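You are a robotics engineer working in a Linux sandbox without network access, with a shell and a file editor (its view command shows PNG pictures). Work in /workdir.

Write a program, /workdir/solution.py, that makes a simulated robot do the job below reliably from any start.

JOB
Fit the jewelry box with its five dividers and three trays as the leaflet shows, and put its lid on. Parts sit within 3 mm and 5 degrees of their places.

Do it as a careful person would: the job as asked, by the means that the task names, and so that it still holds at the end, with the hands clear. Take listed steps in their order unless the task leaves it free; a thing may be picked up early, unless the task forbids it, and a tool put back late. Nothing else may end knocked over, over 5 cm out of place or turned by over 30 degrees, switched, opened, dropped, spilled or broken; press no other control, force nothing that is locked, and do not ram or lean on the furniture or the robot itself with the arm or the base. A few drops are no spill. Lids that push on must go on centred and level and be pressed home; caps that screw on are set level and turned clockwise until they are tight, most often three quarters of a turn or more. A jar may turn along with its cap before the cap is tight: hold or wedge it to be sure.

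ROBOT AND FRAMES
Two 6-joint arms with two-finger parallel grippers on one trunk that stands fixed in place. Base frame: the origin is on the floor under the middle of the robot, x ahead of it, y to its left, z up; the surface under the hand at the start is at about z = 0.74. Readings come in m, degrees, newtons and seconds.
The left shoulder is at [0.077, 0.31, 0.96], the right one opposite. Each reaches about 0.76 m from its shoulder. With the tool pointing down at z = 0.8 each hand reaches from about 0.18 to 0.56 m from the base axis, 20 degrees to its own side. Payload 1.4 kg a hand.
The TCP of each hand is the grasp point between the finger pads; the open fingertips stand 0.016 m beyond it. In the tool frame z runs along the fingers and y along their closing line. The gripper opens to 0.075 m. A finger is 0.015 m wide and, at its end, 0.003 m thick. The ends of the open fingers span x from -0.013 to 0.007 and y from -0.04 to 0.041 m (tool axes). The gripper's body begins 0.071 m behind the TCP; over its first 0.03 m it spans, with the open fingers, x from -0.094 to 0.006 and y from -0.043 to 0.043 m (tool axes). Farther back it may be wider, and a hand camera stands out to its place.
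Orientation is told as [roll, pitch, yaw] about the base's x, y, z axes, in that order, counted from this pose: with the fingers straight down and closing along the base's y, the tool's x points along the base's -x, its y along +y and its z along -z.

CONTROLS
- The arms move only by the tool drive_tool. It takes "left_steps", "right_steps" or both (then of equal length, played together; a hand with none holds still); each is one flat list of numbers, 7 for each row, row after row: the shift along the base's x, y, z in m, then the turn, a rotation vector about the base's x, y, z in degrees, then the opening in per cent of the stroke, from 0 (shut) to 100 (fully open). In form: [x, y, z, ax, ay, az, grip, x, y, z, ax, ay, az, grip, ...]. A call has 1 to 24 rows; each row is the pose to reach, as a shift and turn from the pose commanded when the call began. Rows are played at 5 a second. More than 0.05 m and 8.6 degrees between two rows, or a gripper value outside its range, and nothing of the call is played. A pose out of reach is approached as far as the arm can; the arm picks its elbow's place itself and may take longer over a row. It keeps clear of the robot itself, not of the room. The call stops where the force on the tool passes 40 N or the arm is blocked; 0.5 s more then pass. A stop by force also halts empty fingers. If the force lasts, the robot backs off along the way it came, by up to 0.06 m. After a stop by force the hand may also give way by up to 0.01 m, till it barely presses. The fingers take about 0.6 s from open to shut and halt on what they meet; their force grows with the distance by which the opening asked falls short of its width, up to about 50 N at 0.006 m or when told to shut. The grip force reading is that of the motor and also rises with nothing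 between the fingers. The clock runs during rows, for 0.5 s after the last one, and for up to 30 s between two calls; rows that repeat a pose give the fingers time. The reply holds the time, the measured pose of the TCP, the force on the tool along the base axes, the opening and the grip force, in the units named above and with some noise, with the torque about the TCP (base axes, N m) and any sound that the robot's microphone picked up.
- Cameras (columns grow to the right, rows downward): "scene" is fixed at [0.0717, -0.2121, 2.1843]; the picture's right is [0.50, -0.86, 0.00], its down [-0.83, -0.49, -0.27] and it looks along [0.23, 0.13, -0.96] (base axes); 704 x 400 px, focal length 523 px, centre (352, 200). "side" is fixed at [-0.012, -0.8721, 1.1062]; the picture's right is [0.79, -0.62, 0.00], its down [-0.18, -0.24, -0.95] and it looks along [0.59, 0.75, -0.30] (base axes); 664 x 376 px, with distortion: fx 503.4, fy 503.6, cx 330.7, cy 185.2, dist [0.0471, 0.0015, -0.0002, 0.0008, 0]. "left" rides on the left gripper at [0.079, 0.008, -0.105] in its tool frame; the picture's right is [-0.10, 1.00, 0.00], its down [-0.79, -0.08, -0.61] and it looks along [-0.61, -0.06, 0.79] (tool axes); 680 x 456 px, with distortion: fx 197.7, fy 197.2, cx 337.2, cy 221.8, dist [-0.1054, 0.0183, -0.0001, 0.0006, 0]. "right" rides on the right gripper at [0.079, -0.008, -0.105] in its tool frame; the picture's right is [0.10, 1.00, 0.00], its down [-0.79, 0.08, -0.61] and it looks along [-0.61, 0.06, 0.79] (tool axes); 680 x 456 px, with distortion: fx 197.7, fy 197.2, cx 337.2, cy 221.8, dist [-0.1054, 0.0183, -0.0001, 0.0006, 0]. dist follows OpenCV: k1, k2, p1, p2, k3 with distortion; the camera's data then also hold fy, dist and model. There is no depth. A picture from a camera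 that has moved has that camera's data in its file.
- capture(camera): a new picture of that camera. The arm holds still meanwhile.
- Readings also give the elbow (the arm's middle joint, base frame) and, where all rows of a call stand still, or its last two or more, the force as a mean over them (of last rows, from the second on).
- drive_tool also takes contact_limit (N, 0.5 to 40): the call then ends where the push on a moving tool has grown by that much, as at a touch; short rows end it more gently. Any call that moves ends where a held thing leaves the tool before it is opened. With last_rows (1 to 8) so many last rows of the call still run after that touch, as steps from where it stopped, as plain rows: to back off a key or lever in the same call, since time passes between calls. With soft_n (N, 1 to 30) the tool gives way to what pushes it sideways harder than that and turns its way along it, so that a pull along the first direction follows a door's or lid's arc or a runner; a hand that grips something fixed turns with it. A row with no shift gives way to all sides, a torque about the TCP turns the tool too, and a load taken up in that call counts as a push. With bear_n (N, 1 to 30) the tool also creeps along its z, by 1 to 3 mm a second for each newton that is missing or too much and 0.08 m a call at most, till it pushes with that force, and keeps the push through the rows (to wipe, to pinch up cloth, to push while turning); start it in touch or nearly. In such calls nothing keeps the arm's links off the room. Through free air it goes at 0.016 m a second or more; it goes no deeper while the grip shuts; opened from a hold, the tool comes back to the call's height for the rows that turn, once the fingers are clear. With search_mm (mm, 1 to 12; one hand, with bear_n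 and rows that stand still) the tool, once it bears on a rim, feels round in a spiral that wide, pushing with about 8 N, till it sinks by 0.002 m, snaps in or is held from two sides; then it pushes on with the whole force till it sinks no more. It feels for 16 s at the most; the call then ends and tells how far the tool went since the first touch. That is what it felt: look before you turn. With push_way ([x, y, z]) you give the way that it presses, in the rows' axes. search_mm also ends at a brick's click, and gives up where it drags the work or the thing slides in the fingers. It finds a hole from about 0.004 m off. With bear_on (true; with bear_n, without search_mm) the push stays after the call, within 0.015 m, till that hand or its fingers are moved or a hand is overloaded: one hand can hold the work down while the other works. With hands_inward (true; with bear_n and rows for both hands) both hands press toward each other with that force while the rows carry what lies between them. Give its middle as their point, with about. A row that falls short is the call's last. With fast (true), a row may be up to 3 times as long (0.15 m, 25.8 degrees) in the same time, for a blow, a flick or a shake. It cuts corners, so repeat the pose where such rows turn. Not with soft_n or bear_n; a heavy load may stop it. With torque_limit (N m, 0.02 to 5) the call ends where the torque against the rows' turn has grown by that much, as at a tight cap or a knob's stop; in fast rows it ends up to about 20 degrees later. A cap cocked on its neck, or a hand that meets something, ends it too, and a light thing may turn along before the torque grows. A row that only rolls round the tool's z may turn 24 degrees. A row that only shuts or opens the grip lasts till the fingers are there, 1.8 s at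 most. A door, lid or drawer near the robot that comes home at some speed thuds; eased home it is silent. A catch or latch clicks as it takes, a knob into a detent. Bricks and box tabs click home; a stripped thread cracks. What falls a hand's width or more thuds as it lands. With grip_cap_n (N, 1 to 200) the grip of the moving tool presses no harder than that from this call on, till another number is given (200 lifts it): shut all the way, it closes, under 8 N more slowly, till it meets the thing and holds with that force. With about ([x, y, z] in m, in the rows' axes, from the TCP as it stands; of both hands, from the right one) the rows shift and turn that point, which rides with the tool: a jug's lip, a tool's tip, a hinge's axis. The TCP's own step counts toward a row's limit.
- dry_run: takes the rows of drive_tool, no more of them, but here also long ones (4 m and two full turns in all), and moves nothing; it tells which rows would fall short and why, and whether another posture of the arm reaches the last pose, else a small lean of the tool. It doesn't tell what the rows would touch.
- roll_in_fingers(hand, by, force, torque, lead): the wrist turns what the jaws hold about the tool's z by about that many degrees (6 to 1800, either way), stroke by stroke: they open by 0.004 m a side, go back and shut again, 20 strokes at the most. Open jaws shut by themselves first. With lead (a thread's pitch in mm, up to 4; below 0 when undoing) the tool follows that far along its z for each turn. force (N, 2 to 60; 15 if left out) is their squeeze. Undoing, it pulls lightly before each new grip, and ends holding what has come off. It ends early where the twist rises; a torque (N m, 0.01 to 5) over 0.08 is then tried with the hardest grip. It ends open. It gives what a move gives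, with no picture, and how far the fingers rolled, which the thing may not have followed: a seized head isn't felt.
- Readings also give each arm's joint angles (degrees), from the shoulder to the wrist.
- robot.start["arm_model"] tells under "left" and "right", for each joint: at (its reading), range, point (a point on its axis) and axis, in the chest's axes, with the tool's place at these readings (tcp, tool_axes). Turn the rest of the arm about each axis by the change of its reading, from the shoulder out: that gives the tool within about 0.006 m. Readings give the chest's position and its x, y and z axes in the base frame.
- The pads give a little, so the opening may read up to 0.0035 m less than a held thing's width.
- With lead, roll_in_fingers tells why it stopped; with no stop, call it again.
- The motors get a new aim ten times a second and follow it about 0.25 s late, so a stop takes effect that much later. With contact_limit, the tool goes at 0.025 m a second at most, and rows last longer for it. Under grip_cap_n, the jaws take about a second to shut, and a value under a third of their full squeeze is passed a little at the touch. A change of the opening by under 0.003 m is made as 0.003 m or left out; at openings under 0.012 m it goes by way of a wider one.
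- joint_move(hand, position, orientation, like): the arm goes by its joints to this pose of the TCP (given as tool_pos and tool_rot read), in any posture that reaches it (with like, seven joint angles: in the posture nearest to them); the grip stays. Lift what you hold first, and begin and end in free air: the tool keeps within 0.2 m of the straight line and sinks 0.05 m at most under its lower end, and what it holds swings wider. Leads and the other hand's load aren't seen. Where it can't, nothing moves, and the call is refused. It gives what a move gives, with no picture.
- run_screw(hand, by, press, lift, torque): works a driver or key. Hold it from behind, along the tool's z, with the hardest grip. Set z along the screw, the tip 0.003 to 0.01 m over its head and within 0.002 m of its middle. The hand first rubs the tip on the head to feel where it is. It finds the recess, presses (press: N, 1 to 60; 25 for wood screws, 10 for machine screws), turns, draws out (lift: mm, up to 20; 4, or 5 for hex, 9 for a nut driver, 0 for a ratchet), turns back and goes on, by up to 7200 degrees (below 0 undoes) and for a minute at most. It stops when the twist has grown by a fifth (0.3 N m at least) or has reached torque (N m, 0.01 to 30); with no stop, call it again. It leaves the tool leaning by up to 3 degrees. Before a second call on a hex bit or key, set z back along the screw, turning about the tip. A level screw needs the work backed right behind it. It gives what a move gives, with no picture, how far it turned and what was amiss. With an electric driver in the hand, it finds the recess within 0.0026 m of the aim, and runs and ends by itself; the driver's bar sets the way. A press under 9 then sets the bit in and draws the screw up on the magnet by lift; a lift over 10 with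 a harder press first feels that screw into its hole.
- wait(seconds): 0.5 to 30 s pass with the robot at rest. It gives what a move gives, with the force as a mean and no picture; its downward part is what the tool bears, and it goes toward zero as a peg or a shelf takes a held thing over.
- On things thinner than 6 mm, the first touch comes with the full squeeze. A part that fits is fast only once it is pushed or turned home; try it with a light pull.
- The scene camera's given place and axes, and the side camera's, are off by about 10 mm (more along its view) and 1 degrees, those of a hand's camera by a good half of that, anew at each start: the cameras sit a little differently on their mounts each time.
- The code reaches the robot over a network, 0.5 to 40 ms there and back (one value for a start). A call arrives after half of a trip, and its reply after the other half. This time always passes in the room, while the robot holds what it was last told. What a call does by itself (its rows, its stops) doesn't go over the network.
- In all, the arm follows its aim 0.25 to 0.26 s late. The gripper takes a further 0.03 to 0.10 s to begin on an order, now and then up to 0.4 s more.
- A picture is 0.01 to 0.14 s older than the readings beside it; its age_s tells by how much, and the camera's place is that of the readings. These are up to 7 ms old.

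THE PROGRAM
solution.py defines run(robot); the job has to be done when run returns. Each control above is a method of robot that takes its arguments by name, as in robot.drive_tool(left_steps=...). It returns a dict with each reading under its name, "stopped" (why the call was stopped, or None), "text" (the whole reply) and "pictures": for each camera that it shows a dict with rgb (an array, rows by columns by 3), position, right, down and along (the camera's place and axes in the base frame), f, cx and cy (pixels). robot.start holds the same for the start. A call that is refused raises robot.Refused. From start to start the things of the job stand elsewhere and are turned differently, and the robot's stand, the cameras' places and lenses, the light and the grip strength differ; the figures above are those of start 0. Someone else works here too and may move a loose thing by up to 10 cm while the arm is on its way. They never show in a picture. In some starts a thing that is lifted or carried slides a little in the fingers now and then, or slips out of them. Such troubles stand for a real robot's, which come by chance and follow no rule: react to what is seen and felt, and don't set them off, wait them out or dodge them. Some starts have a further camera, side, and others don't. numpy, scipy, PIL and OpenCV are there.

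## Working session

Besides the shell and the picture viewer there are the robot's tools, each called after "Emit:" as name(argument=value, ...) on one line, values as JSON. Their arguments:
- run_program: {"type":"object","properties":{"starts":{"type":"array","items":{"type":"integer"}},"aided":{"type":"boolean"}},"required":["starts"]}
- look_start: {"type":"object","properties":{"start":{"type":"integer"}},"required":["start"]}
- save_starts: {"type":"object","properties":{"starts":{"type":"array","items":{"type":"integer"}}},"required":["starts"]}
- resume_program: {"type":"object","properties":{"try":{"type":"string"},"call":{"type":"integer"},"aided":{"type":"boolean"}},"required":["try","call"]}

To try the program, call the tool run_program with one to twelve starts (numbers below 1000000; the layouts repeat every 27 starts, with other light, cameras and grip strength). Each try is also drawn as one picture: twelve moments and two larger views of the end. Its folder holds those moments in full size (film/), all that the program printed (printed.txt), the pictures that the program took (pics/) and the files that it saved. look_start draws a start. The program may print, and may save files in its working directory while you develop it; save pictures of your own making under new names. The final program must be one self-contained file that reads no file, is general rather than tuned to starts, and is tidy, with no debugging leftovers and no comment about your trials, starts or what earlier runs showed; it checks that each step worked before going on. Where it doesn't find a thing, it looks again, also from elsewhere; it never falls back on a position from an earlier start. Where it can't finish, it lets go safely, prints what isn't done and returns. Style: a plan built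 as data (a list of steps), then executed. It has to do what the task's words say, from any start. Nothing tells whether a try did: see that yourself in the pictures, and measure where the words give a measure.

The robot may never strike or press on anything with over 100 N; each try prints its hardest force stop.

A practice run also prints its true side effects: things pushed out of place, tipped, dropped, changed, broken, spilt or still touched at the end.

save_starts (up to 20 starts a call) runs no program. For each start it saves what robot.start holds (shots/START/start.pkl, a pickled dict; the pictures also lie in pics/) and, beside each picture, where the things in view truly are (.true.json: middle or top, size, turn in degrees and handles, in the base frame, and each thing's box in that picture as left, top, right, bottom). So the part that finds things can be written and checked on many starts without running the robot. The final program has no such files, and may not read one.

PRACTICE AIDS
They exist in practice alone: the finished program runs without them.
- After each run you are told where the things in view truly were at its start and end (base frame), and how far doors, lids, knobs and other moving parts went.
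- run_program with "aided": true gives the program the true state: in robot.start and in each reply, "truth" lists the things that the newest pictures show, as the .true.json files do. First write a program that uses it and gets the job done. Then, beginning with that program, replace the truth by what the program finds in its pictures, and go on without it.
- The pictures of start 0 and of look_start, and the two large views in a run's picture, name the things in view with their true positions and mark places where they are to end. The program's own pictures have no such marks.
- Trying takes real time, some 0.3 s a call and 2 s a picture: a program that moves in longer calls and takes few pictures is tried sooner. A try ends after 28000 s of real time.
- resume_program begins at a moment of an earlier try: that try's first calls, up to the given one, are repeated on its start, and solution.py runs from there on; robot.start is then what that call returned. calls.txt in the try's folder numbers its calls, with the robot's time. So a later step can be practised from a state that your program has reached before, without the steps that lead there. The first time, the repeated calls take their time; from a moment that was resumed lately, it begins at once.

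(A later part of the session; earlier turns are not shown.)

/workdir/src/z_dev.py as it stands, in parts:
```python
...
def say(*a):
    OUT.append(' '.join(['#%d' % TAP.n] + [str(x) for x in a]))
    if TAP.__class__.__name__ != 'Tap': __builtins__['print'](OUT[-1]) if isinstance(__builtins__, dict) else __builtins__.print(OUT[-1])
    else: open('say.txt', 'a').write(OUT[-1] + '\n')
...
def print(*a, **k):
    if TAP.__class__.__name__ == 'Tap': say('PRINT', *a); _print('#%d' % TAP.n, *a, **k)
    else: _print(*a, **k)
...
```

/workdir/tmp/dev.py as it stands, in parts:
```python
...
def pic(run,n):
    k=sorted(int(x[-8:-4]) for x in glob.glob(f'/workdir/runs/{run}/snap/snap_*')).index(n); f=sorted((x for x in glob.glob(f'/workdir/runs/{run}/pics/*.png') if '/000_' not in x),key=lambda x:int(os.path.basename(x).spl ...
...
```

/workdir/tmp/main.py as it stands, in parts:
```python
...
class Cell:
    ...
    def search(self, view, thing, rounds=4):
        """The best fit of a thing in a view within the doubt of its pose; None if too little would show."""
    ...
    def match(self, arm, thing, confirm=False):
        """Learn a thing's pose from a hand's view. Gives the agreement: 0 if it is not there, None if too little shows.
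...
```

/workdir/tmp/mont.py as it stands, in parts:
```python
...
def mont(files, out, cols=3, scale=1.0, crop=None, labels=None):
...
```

Emit:
run_program(starts=[113,114,115,116,117,118], aided=true)

```text
start 113: the program ran to its end; ended at 1771 s after 1081 calls; force stops 0; side effects: none; picture: runs/031_start113/film.png
truly, at the start (base frame, m): jewelry box middle [0.495, 0.058, 0.771], turned -68.0 degrees; long divider middle [0.545, 0.35, 0.763], turned -91.0 degrees; long divider middle [0.592, 0.349, 0.763], turned -91.0 degrees; short divider middle [0.401, 0.353, 0.763], turned -91.0 degrees; short divider middle [0.449, 0.352, 0.763], turned -91.0 degrees; short divider middle [0.497, 0.351, 0.763], turned -91.0 degrees; red-lined tray middle [0.38, -0.426, 0.754], turned 101.0 degrees; green-lined tray middle [0.474, -0.148, 0.758], turned -113.0 degrees; blue-lined tray middle [0.415, -0.291, 0.758], turned 37.0 degrees; jewelry box lid middle [0.631, -0.36, 0.766], turned -48.0 degrees; tray board middle [0.516, -0.258, 0.744], turned -95.0 degrees; divider board middle [0.521, 0.351, 0.749], turned -91.0 degrees
truly, at the end (base frame, m): jewelry box middle [0.402, 0.04, 0.771], turned -74.0 degrees; long divider middle [0.422, 0.046, 0.762], turned -74.0 degrees; long divider middle [0.382, 0.034, 0.762], turned 106.0 degrees; short divider middle [0.415, -0.003, 0.762], turned 16.0 degrees; short divider middle [0.402, 0.04, 0.762], turned -164.0 degrees; short divider middle [0.39, 0.083, 0.762], turned 16.0 degrees; red-lined tray middle [0.38, -0.426, 0.754], turned 101.0 degrees; green-lined tray middle [0.474, -0.148, 0.758], turned -113.0 degrees; blue-lined tray middle [0.415, -0.291, 0.758], turned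 36.0 degrees; jewelry box lid middle [0.631, -0.36, 0.766], turned -48.0 degrees; divider board middle [0.52, 0.351, 0.749], turned -91.0 degrees; tray board middle [0.516, -0.258, 0.744], turned -95.0 degrees
#20 slide the box within reach of both arms: the box is not where it was
#73 fit the far long divider: dropped on purpose
#111 fit the far long divider: the long does not show in the fingers
#359 fit the right short divider: the left arm stopped: stopped in row 4 (left hand): the held thing left the tool; the commanded pose is now the measured one
#400 fit the right short divider: dropped on purpose
#418 fit the right short divider: the short is not where it was
#485 fit the right short divider: dropped on purpose
#633 fit the middle short divider: the fingers missed the short
#656 fit the middle short divider: the fingers missed the short
#817 fit the left short divider: dropped on purpose
#829 fit the left short divider: no grasp reaches the short
#839 fit the left short divider: no grasp reaches the short
#868 fit the left short divider: the fingers missed the short
#907 fit the left short divider: the short does not show in the fingers
#915 fit the left short divider: the short does not show in the fingers
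#924 fit the left short divider: the short does not show in the fingers
#932 fit the left short divider: the short does not show in the fingers
#939 fit the left short divider: the short does not show in the fingers
#943 fit the left short divider: the left arm stopped: stopped in row 22 (left hand): the held thing left the tool; the commanded pose is now the measured one
#974 fit the left short divider: the fingers missed the short
#1081 done
#1081 end t=1771 real=2358

start 114: the program ran to its end; ended at 1398 s after 1023 calls; force stops 0; side effects: none; picture: runs/031_start114/film.png
truly, at the start (base frame, m): jewelry box middle [0.488, -0.006, 0.771], turned -121.0 degrees; long divider middle [0.552, 0.321, 0.763], turned -89.0 degrees; long divider middle [0.6, 0.322, 0.763], turned -89.0 degrees; short divider middle [0.408, 0.318, 0.763], turned -89.0 degrees; short divider middle [0.456, 0.319, 0.763], turned -89.0 degrees; short divider middle [0.504, 0.32, 0.763], turned -89.0 degrees; red-lined tray middle [0.444, -0.518, 0.749], turned -90.0 degrees; green-lined tray middle [0.325, -0.179, 0.754], turned 95.0 degrees; blue-lined tray middle [0.394, -0.328, 0.758], turned 74.0 degrees; jewelry box lid middle [0.691, -0.357, 0.765], turned -161.0 degrees; tray board middle [0.522, -0.314, 0.744], turned -90.0 degrees; divider board middle [0.528, 0.32, 0.749], turned -89.0 degrees
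truly, at the end (base frame, m): jewelry box middle [0.401, 0.017, 0.771], turned -101.0 degrees; long divider middle [0.421, 0.013, 0.762], turned 79.0 degrees; long divider middle [0.381, 0.021, 0.762], turned 79.0 degrees; short divider middle [0.392, -0.027, 0.762], turned -11.0 degrees; short divider middle [0.402, 0.017, 0.762], turned -11.0 degrees; short divider middle [0.41, 0.061, 0.762], turned -11.0 degrees; red-lined tray middle [0.444, -0.518, 0.749], turned -90.0 degrees; green-lined tray middle [0.325, -0.179, 0.754], turned 95.0 degrees; blue-lined tray middle [0.394, -0.328, 0.758], turned 74.0 degrees; jewelry box lid middle [0.691, -0.357, 0.765], turned -161.0 degrees; tray board middle [0.522, -0.314, 0.744], turned -90.0 degrees; divider board middle [0.524, 0.321, 0.749], turned -89.0 degrees
#264 fit the right short divider: dropped on purpose
#324 fit the right short divider: the fingers did not get round the short
#454 fit the middle short divider: dropped on purpose
#527 fit the middle short divider: dropped on purpose
#700 fit the middle short divider: the short does not go down
#704 fit the middle short divider: the right arm stopped: stopped in row 5 (right hand): the held thing left the tool; the commanded pose is now the measured one
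#730 fit the middle short divider: the fingers did not get round the short
#762 fit the middle short divider: the fingers missed the short
#881 fit the left short divider: the fingers missed the short
#892 fit the left short divider: the short is not where it was
#1023 done
#1023 end t=1398 real=1890

start 115: the program ran to its end; ended at 1462 s after 951 calls; force stops 0; side effects: none; picture: runs/031_start115/film.png
truly, at the start (base frame, m): jewelry box middle [0.553, 0.078, 0.771], turned -104.0 degrees; long divider middle [0.602, 0.389, 0.763], turned -90.0 degrees; long divider middle [0.65, 0.388, 0.763], turned -90.0 degrees; short divider middle [0.458, 0.39, 0.763], turned -90.0 degrees; short divider middle [0.506, 0.39, 0.763], turned -90.0 degrees; short divider middle [0.554, 0.389, 0.763], turned -90.0 degrees; red-lined tray middle [0.491, -0.358, 0.758], turned 80.0 degrees; green-lined tray middle [0.381, -0.095, 0.754], turned -93.0 degrees; blue-lined tray middle [0.443, -0.234, 0.758], turned -2.0 degrees; jewelry box lid middle [0.721, -0.268, 0.766], turned 130.0 degrees; divider board middle [0.578, 0.389, 0.749], turned -90.0 degrees
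truly, at the end (base frame, m): jewelry box middle [0.356, 0.067, 0.771], turned -87.0 degrees; long divider middle [0.376, 0.068, 0.762], turned 93.0 degrees; long divider middle [0.336, 0.066, 0.762], turned 93.0 degrees; short divider middle [0.358, 0.022, 0.762], turned -177.0 degrees; short divider middle [0.356, 0.067, 0.762], turned -178.0 degrees; short divider middle [0.354, 0.112, 0.762], turned -177.0 degrees; red-lined tray middle [0.491, -0.358, 0.758], turned 80.0 degrees; green-lined tray middle [0.381, -0.095, 0.754], turned -93.0 degrees; blue-lined tray middle [0.443, -0.234, 0.758], turned -2.0 degrees; jewelry box lid middle [0.721, -0.268, 0.766], turned 130.0 degrees; divider board middle [0.572, 0.388, 0.749], turned -91.0 degrees
#19 slide the box within reach of both arms: the box is not where it was
#74 fit the far long divider: dropped on purpose
#228 fit the near long divider: dropped on purpose
#240 fit the near long divider: no grasp reaches the long
#250 fit the near long divider: no grasp reaches the long
#406 fit the right short divider: dropped on purpose
#454 fit the right short divider: dropped on purpose
#487 fit the right short divider: the fingers missed the short
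#559 fit the right short divider: dropped on purpose
#702 fit the middle short divider: the short is not where it was
#725 fit the middle short divider: the fingers missed the short
#951 done
#951 end t=1462 real=1997

start 116: the program ran to its end; ended at 977 s after 787 calls; force stops 0; side effects: none; picture: runs/031_start116/film.png
truly, at the start (base frame, m): jewelry box middle [0.516, 0.113, 0.771], turned -59.0 degrees; long divider middle [0.599, 0.417, 0.763], turned -84.0 degrees; long divider middle [0.647, 0.422, 0.763], turned -84.0 degrees; short divider middle [0.456, 0.402, 0.763], turned -84.0 degrees; short divider middle [0.504, 0.407, 0.763], turned -84.0 degrees; short divider middle [0.551, 0.412, 0.763], turned -84.0 degrees; red-lined tray middle [0.451, -0.348, 0.758], turned -148.0 degrees; green-lined tray middle [0.625, -0.09, 0.755], turned -93.0 degrees; blue-lined tray middle [0.44, -0.175, 0.758], turned 78.0 degrees; jewelry box lid middle [0.629, -0.291, 0.766], turned 73.0 degrees; tray board middle [0.544, -0.234, 0.744], turned -98.0 degrees; divider board middle [0.575, 0.415, 0.749], turned -84.0 degrees
truly, at the end (base frame, m): jewelry box middle [0.388, 0.042, 0.771], turned -99.0 degrees; long divider middle [0.408, 0.039, 0.762], turned 80.0 degrees; long divider middle [0.368, 0.045, 0.762], turned -100.0 degrees; short divider middle [0.38, -0.003, 0.762], turned 171.0 degrees; short divider middle [0.388, 0.042, 0.762], turned 170.0 degrees; short divider middle [0.395, 0.086, 0.762], turned -9.0 degrees; red-lined tray middle [0.451, -0.348, 0.758], turned -148.0 degrees; green-lined tray middle [0.625, -0.09, 0.755], turned -93.0 degrees; blue-lined tray middle [0.44, -0.175, 0.758],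 turned 78.0 degrees; jewelry box lid middle [0.629, -0.291, 0.766], turned 73.0 degrees; divider board middle [0.572, 0.414, 0.749], turned -84.0 degrees
#67 fit the far long divider: dropped on purpose
#190 fit the near long divider: dropped on purpose
#230 fit the near long divider: the long does not show in the fingers
#350 fit the right short divider: dropped on purpose
#480 fit the middle short divider: dropped on purpose
#622 fit the left short divider: dropped on purpose
#787 done
#787 end t=977 real=1181

start 117: the program ran to its end; ended at 661 s after 561 calls; force stops 0; side effects: none; picture: runs/031_start117/film.png
truly, at the start (base frame, m): jewelry box middle [0.502, 0.008, 0.771], turned -86.0 degrees; long divider middle [0.559, 0.282, 0.763], turned -91.0 degrees; long divider middle [0.607, 0.282, 0.763], turned -91.0 degrees; short divider middle [0.415, 0.284, 0.763], turned -91.0 degrees; short divider middle [0.463, 0.283, 0.763], turned -91.0 degrees; short divider middle [0.511, 0.283, 0.763], turned -91.0 degrees; red-lined tray middle [0.436, -0.478, 0.757], turned 19.0 degrees; green-lined tray middle [0.556, -0.207, 0.758], turned 91.0 degrees; blue-lined tray middle [0.327, -0.123, 0.749], turned 83.0 degrees; jewelry box lid middle [0.65, -0.355, 0.766], turned 165.0 degrees; divider board middle [0.535, 0.282, 0.749], turned -91.0 degrees; tray board middle [0.524, -0.336, 0.744], turned -96.0 degrees
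truly, at the end (base frame, m): jewelry box middle [0.408, 0.017, 0.771], turned -100.0 degrees; long divider middle [0.429, 0.014, 0.762], turned 80.0 degrees; long divider middle [0.388, 0.021, 0.762], turned 80.0 degrees; short divider middle [0.401, -0.027, 0.762], turned 170.0 degrees; short divider middle [0.409, 0.018, 0.762], turned 170.0 degrees; short divider middle [0.417, 0.062, 0.762], turned 170.0 degrees; red-lined tray middle [0.436, -0.478, 0.757], turned 19.0 degrees; green-lined tray middle [0.556, -0.207, 0.758], turned 91.0 degrees; blue-lined tray middle [0.327, -0.123, 0.749], turned 83.0 degrees; jewelry box lid middle [0.65, -0.355, 0.766], turned 165.0 degrees; tray board middle [0.524, -0.336, 0.744], turned -96.0 degrees; divider board middle [0.537, 0.282, 0.749], turned -91.0 degrees
#68 fit the far long divider: dropped on purpose
#191 fit the near long divider: dropped on purpose
#561 done
#561 end t=661 real=789

start 118: the program ran to its end; ended at 1295 s after 1033 calls; force stops 0; side effects: none; picture: runs/031_start118/film.png
truly, at the start (base frame, m): jewelry box middle [0.475, 0.163, 0.771], turned -105.0 degrees; long divider middle [0.541, 0.452, 0.763], turned -88.0 degrees; long divider middle [0.589, 0.454, 0.763], turned -88.0 degrees; short divider middle [0.397, 0.447, 0.763], turned -88.0 degrees; short divider middle [0.445, 0.449, 0.763], turned -88.0 degrees; short divider middle [0.493, 0.45, 0.763], turned -88.0 degrees; red-lined tray middle [0.363, -0.255, 0.758], turned 86.0 degrees; green-lined tray middle [0.311, -0.038, 0.754], turned 23.0 degrees; blue-lined tray middle [0.444, -0.115, 0.758], turned -104.0 degrees; jewelry box lid middle [0.64, -0.212, 0.766], turned -96.0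 degrees; tray board middle [0.511, -0.138, 0.744], turned -93.0 degrees; divider board middle [0.517, 0.451, 0.749], turned -88.0 degrees
truly, at the end (base frame, m): jewelry box middle [0.401, 0.125, 0.771], turned -102.0 degrees; long divider middle [0.421, 0.121, 0.762], turned 77.0 degrees; long divider middle [0.381, 0.13, 0.762], turned -103.0 degrees; short divider middle [0.391, 0.081, 0.762], turned 168.0 degrees; short divider middle [0.401, 0.126, 0.762], turned 168.0 degrees; short divider middle [0.411, 0.169, 0.762], turned -12.0 degrees; red-lined tray middle [0.363, -0.255, 0.758], turned 86.0 degrees; green-lined tray middle [0.311, -0.038, 0.754], turned 23.0 degrees; blue-lined tray middle [0.444, -0.115, 0.758], turned -104.0 degrees; jewelry box lid middle [0.64, -0.212, 0.766], turned -96.0 degrees; divider board middle [0.517, 0.451, 0.749], turned -88.0 degrees
#55 slide the box within reach of both arms: the box is not where it was
#149 slide the box within reach of both arms: the box is not where it was
#275 fit the far long divider: dropped on purpose
#484 fit the right short divider: dropped on purpose
#525 fit the right short divider: dropped on purpose
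#555 fit the right short divider: the short is not where it was
#691 fit the middle short divider: no grasp reaches the short
#724 fit the middle short divider: the fingers missed the short
#854 fit the left short divider: dropped on purpose
#1033 done
#1033 end t=1295 real=1604
```

```bash
cd /workdir; cat > tmp/cond.py <<'EOF'
import sys,re
run,lo,hi=sys.argv[1],int(sys.argv[2]),int(sys.argv[3]); pat=re.compile(sys.argv[4] if len(sys.argv)>4 else 'DROP|PRINT|examined|verdicts|meeting|approach|gripped|set_aside')
for l in open(f'/workdir/runs/{run}/say.txt'):
    m=re.match(r'#(\d+) ',l)
    if m and lo<=int(m.group(1))<=hi and pat.search(l):
        l=l.rstrip()
        if 'verdicts' in l: l=' '.join(l.split(' ')[:13])
        if 'examined' in l:
            m=re.search(r'(True|False) \[(.*?)\]',l); p=[float(x)/1000 for x in m.group(2).split()]
            T=eval(l[l.rindex('[(['):]) if '[([' in l else []
            l=l[:l.rindex('[([')]+str(min(T,key=lambda t:sum((a-b)**2 for a,b in zip(t[0],p)))) if T else l
        l=re.sub(r' err \[.*','',l); l=re.sub(r'PRINT [^:]*:','PRINT',l); l=re.sub(r' +',' ',l)
        print(l[:int(sys.argv[5]) if len(sys.argv)>5 else 190])
EOF
python tmp/cond.py 031_start113 70 135; echo; python tmp/cond.py 031_start113 400 420;  echo; python tmp/cond.py 031_start113 600 660; echo; python tmp/cond.py 031_start113 812 1000
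```

```text
#70 DROP long 11 of 43 at [524.3 271. 827.8]
#73 PRINT dropped on purpose
#83 verdicts 36 2 84/0.99(r93 p6 z755) 83/1.00(r93 p6 z755) 83/1.00(r93 p6 z755)
#85 examined long at [545. 242.5] True [542.4 248.1 754.9] tilt 93 ['L:long 0.99/125/s0'] ERR [ 1. 1.1 -0.9] ([0.543, 0.244, 0.755], 92)
#85 approach long left pitch 93 roll 0 w 27.9 cost 0.0 [529.2 252. 755.7] 73
#103 gripped w 27.0 miss [ 1.4 -0.4 3.3 0.1 0.5 0.1]
#107 meeting left [ 287.7 -143.6 936. ] [ 56.9 20.9 135.1 -46.7 58. -100.1] taker [ 14.8 12.4 101.5 60.8 70.7 15.7] gap 47
#111 PRINT the long does not show in the fingers
#115 meeting left [ 287.7 -193.6 936. ] [ 61. 27.7 124.1 -43.3 61.9 -98.6] taker [ 6.1 11.3 102.8 63.7 70.1 6.5] gap 47
#120 approach long right pitch 0 roll 0 w 6.0 cost 0.5 [ 340.8 -196.2 916.3] 1

#400 PRINT dropped on purpose
#410 verdicts 36 2 59/0.99(r92 p1 z751) 59/1.00(r91 p0 z752) 58/0.87(r72 p2 z750)
#412 examined short at [482.5 222.5] True [474.8 229.6 751.2] tilt 92 ['L:short 1.00/97/s0'] ERR [ 1.6 2.4 -1.7] ([0.477, 0.225, 0.752], 90)
#412 approach short left pitch 15 roll 0 w 6.0 cost 1.2 [353.5 348.4 749.2] 89
#418 PRINT the short is not where it was

#614 approach short left pitch 0 roll 0 w 6.0 cost 0.0 [482.5 222.6 749. ] 61
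#633 PRINT the fingers missed the short
#637 approach short left pitch 0 roll 0 w 6.0 cost 0.0 [482.6 222.4 749.1] 61
#656 PRINT the fingers missed the short

#814 DROP short 1 of 20 at [498.5 347.7 822.4]
#817 PRINT dropped on purpose
#827 verdicts 36 2 73/0.99(r-118 p-0 z757) 71/0.99(r-120 p0 z757) 71/0.99(r-119 p-0 z757)
#829 examined short at [477.5 335. ] True [474.2 343.1 757. ] tilt 118 ['L:short 1.00/122/s0'] ERR [-0. -0.3 -2. ] ([0.476, 0.337, 0.758], 118)
#829 PRINT no grasp reaches the short
#837 verdicts 36 2 64/1.00(r-115 p0 z757) 63/0.99(r-114 p0 z757) 62/0.99(r-117 p-0 z758)
#839 examined short at [477.5 335. ] True [474. 342.9 757. ] tilt 115 ['L:short 1.00/108/s0'] ERR [-0.3 0.4 -1.9] ([0.476, 0.337, 0.758], 118)
#839 PRINT no grasp reaches the short
#847 verdicts 36 2 67/0.99(r-117 p0 z758) 65/0.99(r-116 p1 z759) 64/0.98(r-107 p-1 z757)
#849 examined short at [477.5 335. ] True [474. 342.6 757.4] tilt 117 ['L:short 1.00/122/s0'] ERR [-0.2 0.4 -1.4] ([0.476, 0.337, 0.758], 118)
#849 approach short left pitch 117 roll 0 w 27.4 cost 1.1 [486.3 342.6 763.6] 90
#868 PRINT the fingers missed the short
#878 verdicts 36 2 100/1.00(r179 p-1 z762) 98/0.99(r179 p0 z762) 96/0.97(r179 p1 z762)
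#880 examined short at [475. 340.] True [474.7 341.2 762.5] tilt 179 ['L:short 0.96/136/s0'] ERR [-0.3 -0.7 -1.4] ([0.477, 0.336, 0.763], 180)
#880 approach short left pitch 180 roll 0 w 6.0 cost 0.6 [474.7 341.4 776.3] 89
#899 gripped w 5.1 miss [-1.7 -0.4 0.9 0. 0.3 -0.2]
#903 meeting left [ 442.1 10.4 1000.2] [ 17.1 31.4 120.2 -62.2 31.6 90.8] taker [ 15.1 30.8 120.8 -61.6 15.1 90. ] gap 83
#907 PRINT the short does not show in the fingers
#910 meeting left [416.6 -0.8 999.8] [ 23.4 21.4 136.2 -66.9 23.9 -90.5] taker [ 13.5 39.4 104.8 -54.3 13.5 90. ] gap 84
#915 PRINT the short does not show in the fingers
#919 meeting left [416.6 -0.8 999.8] [ 23.4 21.4 136.2 -66.9 23.9 -90.5] taker [ 13.5 36.8 109.8 -56.6 18.5 90. ] gap 82
#924 PRINT the short does not show in the fingers
#928 meeting left [418.3 68. 999.8] [ 17.1 12.9 149.5 -71.9 32.6 -90.2] taker [ 22.3 50.3 84.2 -44.5 12.3 90. ] gap 81
#932 PRINT the short does not show in the fingers
#935 meeting left [418.3 68. 999.8] [ 17.1 12.9 149.5 -71.9 32.6 -90.2] taker [ 22.3 47.1 90.3 -47.4 17.3 90. ] gap 79
#939 PRINT the short does not show in the fingers
#942 meeting left [416.6 -0.8 999.8] [ 23.4 21.4 136.2 -66.9 23.9 -90.5] taker [ 13.5 36.8 109.8 -56.6 18.5 90. ] gap 82
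#943 PRINT the left arm stopped: stopped in row 22 (left hand): the held thing left the tool; the commanded pose is now the measured one
#952 verdicts 36 2 95/0.85(r-60 p-0 z756) 95/0.85(r-60 p1 z755) 94/0.85(r-60 p-2 z759)
#954 examined short at [517.5 387.5] True [514.8 395.6 758. ] tilt 59 ['L:short 0.83/195/s0'] ERR [-1.1 1.1 -1.1] ([0.518, 0.388, 0.758], 60)
#954 approach short left pitch 61 roll 0 w 26.8 cost 5.2 [526.3 398.4 750.9] 104
#974 PRINT the fingers missed the short
#984 verdicts 36 2 129/0.97(r-2 p2 z766) 129/0.97(r-2 p2 z766) 126/0.98(r-1 p1 z763)
#986 examined short at [512.5 395. ] True [512. 396. 765.4] tilt 2 ['L:short 0.99/206/s0'] ERR [-0.1 0.1 1.5] ([0.515, 0.389, 0.763], 0)
#986 approach short left pitch 15 roll 0 w 6.0 cost 1.6 [512.3 396.5 751.7] 104
```

```bash
cd /workdir && R=031_start113; python tmp/cond.py $R 104 120 'look|hold'; python tmp/cond.py $R 412 430 'look|survey|exam|verd|appr' 300; python tmp/cond.py $R 485 520 'survey|exam|verd|appr' 300; python tmp/cond.py $R 614 690 'look|survey|exam|verd|appr|PRINT' 150; python tmp/cond.py $R 903 925 'look|hold'; python tmp/cond.py 031_start116 226 240 'look|hold|meet'
```

```text
#107 look L:long 0.95/142/s0
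#107 hold [-0.7 0.3 -3. 0.9 0.4 0.2] w 27.0
#111 look L:longX0.41/138/s2>0.58/135/s1
#120 look L:long 0.62/152/s2>0.59/152/s1
#120 hold [-0.2 -0.1 -4.9 1.5 0.7 0.4] w 27.0
#412 look L:short 1.00/97/s0
#412 examined short at [482.5 222.5] True [474.8 229.6 751.2] tilt 92 ['L:short 1.00/97/s0'] ERR [ 1.6 2.4 -1.7] ([0.477, 0.225, 0.752], 90)
#412 survey box(402,43,-74) rack(516,357,-91) board(514,-255,84) short(493,357,89) short(463,236,62) short(353,348,89) red(376,-427,101) green(472,-144,67) blue(413,-289,36) lid(628,-359,132)
#412 approach short left pitch 15 roll 0 w 6.0 cost 1.2 [353.5 348.4 749.2] 89
#415 look L:short 0.39/86/s5>0.70/85/s0 L:short 1.00/153/s1 L:short 1.00/155/s3
#418 look L:shortX0.43/82/s15>0.53/86/s1 L:rack 0.99/249/s8 L:short 1.00/161/s0 L:short 0.99/132/s1
#425 look L:box 0.96/438/s1 L:rack 0.97/223/s1 L:short 0.98/159/s1 L:shortX0.23/121/s1>0.41/158/s7
#428 look L:box 0.91/210/s0
#428 verdicts 36 2 89/1.00(r91 p0 z744) 88/1.00(r92 p0 z744) 88/1.00(r90 p-0 z743)
#430 look L:short 1.00/97/s0
#430 examined short at [347.5 347.5] True [334.7 360.4 743.4] tilt 91 ['L:short 1.00/97/s0'] ERR [ 0.3 1.9 -0.4] ([0.338, 0.356, 0.743], 90)
#430 survey box(403,44,-74) rack(518,357,-91) board(514,-255,84) short(494,357,89) short(483,222,61) short(321,361,86) red(375,-425,101) green(472,-145,67) blue(412,-289,36) lid(627,-360,132)
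#430 approach short left pitch 91 roll -3 w 27.7 cost 1.4 [320.9 361.5 743.6] 86
#494 verdicts 36 2 85/1.00(r80 p6 z749) 84/1.00(r81 p5 z749) 67/1.00(r84 p6 z749)
#496 examined short at [ 355. -162.5] True [ 346.1 -162.8 749.7] tilt 80 ['R:short 1.00/154/s0'] ERR [-0.4 -0.8 -0.2] ([0.348, -0.167, 0.75], 85)
#496 survey box(403,43,-75) rack(519,356,-91) board(515,-255,84) short(495,357,89) short(483,223,61) short(338,-152,39) red(375,-424,101) green(472,-145,66) blue(412,-288,36) lid(628,-357,132)
#496 approach short right pitch 80 roll 0 w 28.2 cost 0.5 [ 337.8 -152.1 747.4] 39
#614 approach short left pitch 0 roll 0 w 6.0 cost 0.0 [482.5 222.6 749. ] 61
#617 look L:short 0.86/66/s1 L:rack 0.94/214/s4 L:short?-
#620 look L:short 0.82/72/s2 L:rack 0.90/269/s2 L:short?-
#631 look L:short 0.83/70/s4 L:rack 0.76/252/s2 L:short?-
#633 PRINT the fingers missed the short
#637 survey box(404,43,-74) rack(519,355,-91) board(515,-254,85) short(495,358,88) short(483,222,61) red(375,-425,101) green(472,-145,67) blue(412,-28
#637 approach short left pitch 0 roll 0 w 6.0 cost 0.0 [482.6 222.4 749.1] 61
#640 look L:short 0.95/69/s2 L:rack 0.94/205/s18 L:short?-
#643 look L:short 0.86/72/s0 L:rack 0.83/254/s1 L:short?-
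#654 look L:short 0.89/69/s0 L:rack 0.76/230/s0 L:short?-
#656 PRINT the fingers missed the short
#663 look L:box 1.00/216/s3
#666 look L:box 0.94/327/s3 L:rack 0.91/189/s1 L:short 0.99/97/s2
#666 verdicts 208 2 57/1.00(r90 p-0 z752) 57/1.00(r91 p0 z751) 55/0.98(r90 p-2 z756)
#668 look L:short 1.00/88/s0
#668 examined short at [482.5 222.5] True [477.2 231. 751.9] tilt 90 ['L:short 1.00/88/s0'] ERR [ 1.5 1.8 -0.9] ([0.477, 0.225, 0.752], 90)
#668 survey box(406,44,-74) rack(519,358,-90) board(515,-255,85) short(495,358,90) short(465,237,62) red(377,-425,101) green(472,-145,67) blue(414,-28
#668 approach short left pitch 90 roll 0 w 27.6 cost 1.0 [465. 237.5 751.9] 62
#672 look L:short 1.00/165/s1 L:rack 0.96/121/s2 L:short?-
#675 look L:short 1.00/178/s1 L:rack 0.92/122/s1 L:short?-
#686 look L:short 0.97/169/s0 L:rack 0.82/109/s1 L:short?-
#903 look L:short 1.00/59/s0
#903 hold [ 1.3 0.2 -1. -0.3 -0.5 0.3] w 5.1
#907 look L:shortX0.47/49/s1>0.52/98/s7
#915 look L:shortX0.49/48/s3>0.44/52/s1
#924 look L:shortX0.42/48/s4>0.45/55/s1
#226 look L:long 0.93/122/s1
#226 hold [ 2. -0.2 -1.7 -4. 1.1 0.8] w 27.0
#226 meeting left [420.8 -86.7 933.1] [ 28.7 53.8 103.1 -73.5 30. 96.6] taker [34.7 15.3 94. 62.4 95.7 34.3] gap 46
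#230 look L:longX0.55/77/s1>0.58/73/s1
#233 meeting left [ 406. -102.7 936.9] [ 39. 28.4 122.6 -43.4 71. 84.5] taker [ 15.9 8.1 105.4 55.8 67.5 -9.3] gap 49
#237 look L:long 0.58/130/s2>0.63/118/s4
#237 hold [ 1.3 -0.1 -0.9 -3.9 3. 0.6] w 27.0
#240 look R:long 0.97/91/s2 R:blue 1.00/101/s0
```

```bash
cd /workdir && cat > tmp/t_e1.py <<'EOF'
exec(open('/workdir/tmp/dev.py').read())
ims=[];L=[]
for a in sys.argv[1:]:
    run,n=a.split(':'); n=int(n); k=[int(x[-8:-4]) for x in sorted(glob.glob(f'/workdir/runs/{run}/snap/snap_*'))]; n=max(j for j in k if j<=n)
    p=pic(run,n); ims.append(p['rgb'][20:340,130:560,::-1].copy()); L.append(f'{run} {n} {p["name"]}')
mont(ims,'/workdir/tmp/v.png',3,1.2,labels=L)
EOF
python tmp/t_e1.py 031_start113:111 031_start113:907 031_start113:418 031_start113:617 031_start113:631 031_start116:230
```

```text
(no output)
```

View /workdir/tmp/v.png

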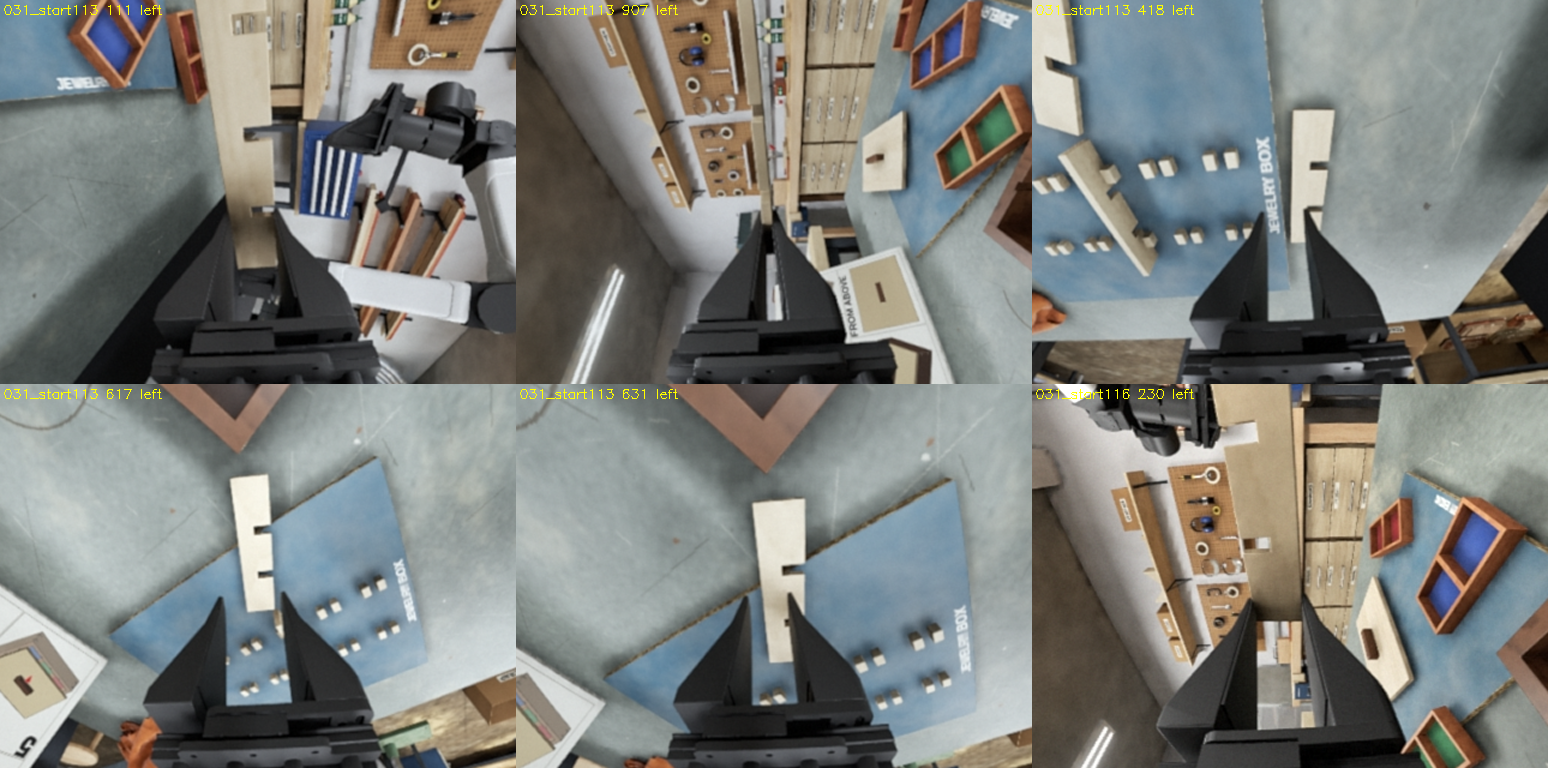

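```bash
cd /workdir && R=031_start114; python tmp/cond.py $R 264 345 'exam|appr|PRINT|meet|gripped' 150; python tmp/cond.py $R 527 900 'exam|appr|PRINT|meet|set_a' 150; echo; python tmp/cond.py 031_start115 228 262 'exam|appr|PRINT|meet|set_a' 150;  python tmp/cond.py 031_start115 454 500 'exam|appr|PRINT|meet|set_a' 150; echo; python tmp/cond.py 031_start118 40 200 'slide|box at|appr|PRINT|set_a|look' 150; grep -h meeting runs/031*/say.txt | cut -c1-40 | awk '{print $6}' | tr -d ']' | xargs
```

```text
#264 PRINT dropped on purpose
#278 examined short at [425. 190.] True [433.8 195.8 752.4] tilt 95 ['L:short 1.00/75/s1'] ERR [-0.1 -1.2 -0.5] ([0.427, 0.195, 0.752], 90)
#278 approach short left pitch 94 roll 0 w 28.0 cost 4.1 [444.4 187.1 753.4] 51
#296 gripped w 26.9 miss [ 0.5 -1. 1.2 0.9 -0. -0.2]
#300 meeting left [ 392.8 -127.3 937.7] [ 47.2 25.1 121.2 -32. 60. -101.6] taker [ 15.8 -2. 116.5 44.1 71.5 7.9] gap 35
#305 approach short right pitch 20 roll 0 w 6.0 cost 1.8 [ 337.8 -142.8 917.6] -167
#324 PRINT the fingers did not get round the short
#327 meeting left [ 398.3 -205.6 933.9] [ 44.1 52.9 96.9 -58.4 27.3 -91.6] taker [ 20.5 1.1 109.7 56.9 98.6 34.6] gap 31
#332 approach short right pitch 15 roll 0 w 6.0 cost 1.8 [ 343.5 -201.7 919.2] 165
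#527 PRINT dropped on purpose
#540 examined short at [497.5 300. ] True [502.1 300.9 761.2] tilt 81 ['L:short 0.82/158/s0'] ERR [-1. -0.1 -2.1] ([0.496, 0.3, 0.763], 79)
#540 approach short left pitch 81 roll 0 w 28.2 cost 0.2 [515.7 301.2 759.1] 91
#562 meeting left [ 301.9 -128.8 935.3] [ 46.8 29.5 132.5 -57.7 32.3 -102.2] taker [21.1 13.7 96.8 66. 85.2 36.3] gap 37
#568 approach short right pitch 0 roll -6 w 6.0 cost 1.5 [ 341. -148.3 914. ] 166
#700 PRINT the short does not go down
#704 PRINT the right arm stopped: stopped in row 5 (right hand): the held thing left the tool; the commanded pose is now the measured one
#715 examined short at [470. 247.5] True [475.4 248.5 757.3] tilt 61 ['L:short 0.89/199/s0'] ERR [ 0.1 -0.9 -1. ] ([0.47, 0.249, 0.758], 60)
#715 approach short left pitch 61 roll 0 w 27.0 cost 0.6 [487.1 245.5 750.5] 76
#730 PRINT the fingers did not get round the short
#742 examined short at [470. 247.5] True [475.7 248.9 757.7] tilt 61 ['L:short 0.85/191/s0'] ERR [ 0.2 -1.3 -0.6] ([0.47, 0.249, 0.758], 60)
#742 approach short left pitch 61 roll 0 w 27.0 cost 0.6 [487.4 246.1 750.9] 76
#762 PRINT the fingers missed the short
#774 examined short at [480. 250.] True [480.6 249.7 763.7] tilt 2 ['L:short 1.00/211/s0'] ERR [-0.8 -1.3 0.4] ([0.473, 0.249, 0.763], 0)
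#774 approach short left pitch 5 roll 0 w 6.0 cost 0.2 [480.9 249.2 749.9] 75
#862 approach short right pitch 15 roll 0 w 6.0 cost 1.0 [ 250.5 -490.2 749. ] 90
#881 PRINT the fingers missed the short
#886 approach short right pitch 15 roll 0 w 6.0 cost 1.0 [ 252.3 -490.3 749. ] 90
#892 PRINT the short is not where it was

#228 PRINT dropped on purpose
#240 examined long at [472.5 125. ] True [479.3 129.2 743.3] tilt 92 ['L:long 0.98/114/s0'] ERR [ 1. 0.4 -0.3] ([0.464, 0.132, 0.743], 90)
#240 PRINT no grasp reaches the long
#250 examined long at [472.5 125. ] True [479.2 129.6 742.3] tilt 90 ['L:long 1.00/135/s0'] ERR [ 0.5 0.4 -1.2] ([0.464, 0.132, 0.743], 90)
#250 PRINT no grasp reaches the long
#260 examined long at [472.5 125. ] True [480.6 128.2 743.6] tilt 92 ['L:long 1.00/151/s0'] ERR [0.7 0.6 0.1] ([0.464, 0.132, 0.743], 90)
#260 approach long left pitch 92 roll 0 w 27.8 cost 0.8 [494.4 129.4 744. ] 95
#454 PRINT dropped on purpose
#468 examined short at [777.5 -42.5] True [797.4 -53.2 774.1] tilt 151 ['R:short 1.00/93/s2'] ERR [157.5 284.7 30.8] ([0.487, 0.099, 0.743], 90)
#468 approach short left pitch 5 roll 0 w 6.0 cost 0.7 [515.6 237.4 749. ] 60
#487 PRINT the fingers missed the short

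#41 look L:box 0.84/373/s1
#44 look L:box 0.75/369/s3
#55 look L:boxX0.54/450/s1>0.59/465/s3
#55 PRINT the box is not where it was
#58 slide [406.1 118.7] -102 -> [400. 120.] -102
#58 approach box left pitch 10 roll 0 w 11.0 cost 0.0 [406.1 118.7 740. ] -102
#61 look L:box 0.72/363/s0>0.72/363/s0
#64 look L:box 0.72/375/s0>0.72/375/s0
#76 look L:box 0.66/344/s1>0.64/467/s3
#83 look L:box 0.71/358/s1>0.75/356/s1
#83 box at [404.8 118.9 740.1] -102
#83 slide [404.8 118.9] -102 -> [400. 120.] -102
#83 approach box left pitch 10 roll 0 w 11.0 cost 0.0 [404.8 118.9 740.1] -102
#86 look L:box 0.73/366/s7
#89 look L:box 0.69/376/s0>0.70/376/s0
#101 look L:box 0.68/342/s1>0.63/467/s2
#108 look L:box 0.72/359/s0
#108 box at [404.1 118.8 740.1] -102
#108 slide [404.1 118.8] -102 -> [400. 120.] -102
#108 approach box left pitch 10 roll 0 w 11.0 cost 0.0 [404.1 118.8 740.1] -102
#111 look L:box 0.70/366/s7>0.71/366/s1
#114 look L:box 0.70/376/s0>0.71/377/s0
#125 look L:box 0.65/343/s1>0.65/344/s0
#132 look L:box 0.73/361/s0
#132 box at [404.5 118.8 740.1] -102
#132 slide [404.5 118.8] -102 -> [400. 120.] -102
#132 approach box left pitch 10 roll 0 w 11.0 cost 0.0 [404.5 118.8 740.1] -102
#135 look L:box 0.72/366/s5>0.73/366/s0
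#138 look L:box 0.67/376/s1>0.67/376/s0
#149 look L:boxX0.55/427/s1>0.66/347/s0
#149 PRINT the box is not where it was
#152 slide [404.7 118.1] -102 -> [400. 120.] -102
#152 approach box left pitch 5 roll 0 w 11.0 cost 0.2 [404.7 118.1 740.1] -102
#155 look L:box 0.92/431/s0
#158 look L:box 0.90/398/s1
#169 look L:box 0.94/397/s1
#176 look L:box 0.92/440/s1
#176 box at [405.3 119.3 740.1] -102
#176 slide [405.3 119.3] -102 -> [400. 120.] -102
#176 approach box left pitch 5 roll 0 w 11.0 cost 0.2 [405.3 119.3 740.1] -102
#179 look L:box 0.92/431/s0
#182 look L:box 0.92/405/s1
#193 look L:box 0.83/443/s0
#200 look L:box 0.93/433/s1
#200 box at [405. 118.4 740.2] -102
#200 slide [405. 118.4] -102 -> [400. 120.] -102
#200 approach box left pitch 5 roll 0 w 11.0 cost 0.2 [405. 118.4 740.2] -102
-143.6 -193.6 -143.1 937.7 -174.6 10.4 999.8 999.8 999.8 999.8 999.8 -127.3 -205.6 -128.8 936.8 -110. -143.9 -176.9 937.6 -198. 933.1 -102.7 -190.8 -173. 937.5
```

```bash
cd /workdir && R=031_start114; python tmp/cond.py $R 305 324 'look' 200; python tmp/cond.py $R 568 640 'hold|gripped|watch|lower|wiggle' 210 | head -24; python tmp/cond.py 031_start115 460 468 'verd|look' 200; python tmp/t_e1.py 031_start118:55 031_start118:61 031_start114:323 031_start114:630 031_start114:729 031_start115:468
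```

```text
#305 look L:short 0.84/34/s8
#308 look R:short 1.00/57/s3 R:green 0.98/117/s4
#311 look R:short 0.97/52/s1 R:green 1.00/243/s0
#322 look R:short 0.90/109/s2 R:green 0.92/286/s0
#568 hold [ 0.5 -0.4 -2.7 0.8 0.1 0.1] w 26.9
#587 gripped w 5.5 miss [ 1.5 -0.4 0.7 0.4 -0.2 -0.2]
#593 hold [-0.1 0.1 -1.5 0. 0.5 0.3] w 5.5
#600 watch R:short 0.95/26/s2 L:box 0.94/403/s0 R:box 0.92/486/s4 L:short 0.97/105/s5 rel [-2.7 -8. 83.2 -2.6 0.3 0.7] ERR [-1. 0.1 0. ]
#609 watch R:short 0.97/39/s0 R:box 0.92/471/s1 L:box 0.94/343/s0 L:short 1.00/95/s0 rel [ 0.1 -1. 63.1 -0.1 0.1 0.1] ERR [-0. 0. -0.1]
#617 watch R:short 1.00/38/s0 R:box 0.92/471/s1 L:box 0.92/345/s0 L:short 1.00/70/s0 rel [-1.5 0.6 57.8 0.1 0.1 -0.4] ERR [-0.3 -0.2 -0.4]
#623 lower True 6 0.6,-1.2,55.0|-0.4 f0.1 ; -0.4,0.0,54.4|-0.2 f0.4 ; -0.6,0.4,53.9|-0.1 f-0.4 ; -0.3,0.1,52.7|-0.0 f0.6 ; -0.4,0.3,51.2|-0.0 f0.1 ; -0.9,0.6,48.7|0.0 f0.5 F [-3. -2.2 0.7]
#626 watch R:short 1.00/36/s0 R:box 0.91/473/s0 L:box 0.93/361/s0 L:short 1.00/40/s0 rel [-0.6 0.6 48.9 -0.1 -0.3 -0. ] ERR [-0.5 -0.3 -0.3]
#636 lower True 5 -0.8,-0.3,30.5|0.2 f0.3 ; -0.6,-0.6,29.5|0.2 f0.8 ; -0.2,-0.1,28.0|0.1 f-0.6 ; -0.4,-0.7,26.4|0.1 f1.0 ; 0.1,0.1,25.4|0.0 f0.8 F [-0.4 -1.2 1. ]
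#462 look R:box 0.98/79/s2
#466 look R:box 0.98/250/s4
#466 verdicts 36 2 57/1.00(r-151 p1 z773) 57/1.00(r-151 p1 z773) 55/0.97(r29 p3 z774)
#468 look R:short 1.00/93/s2
```

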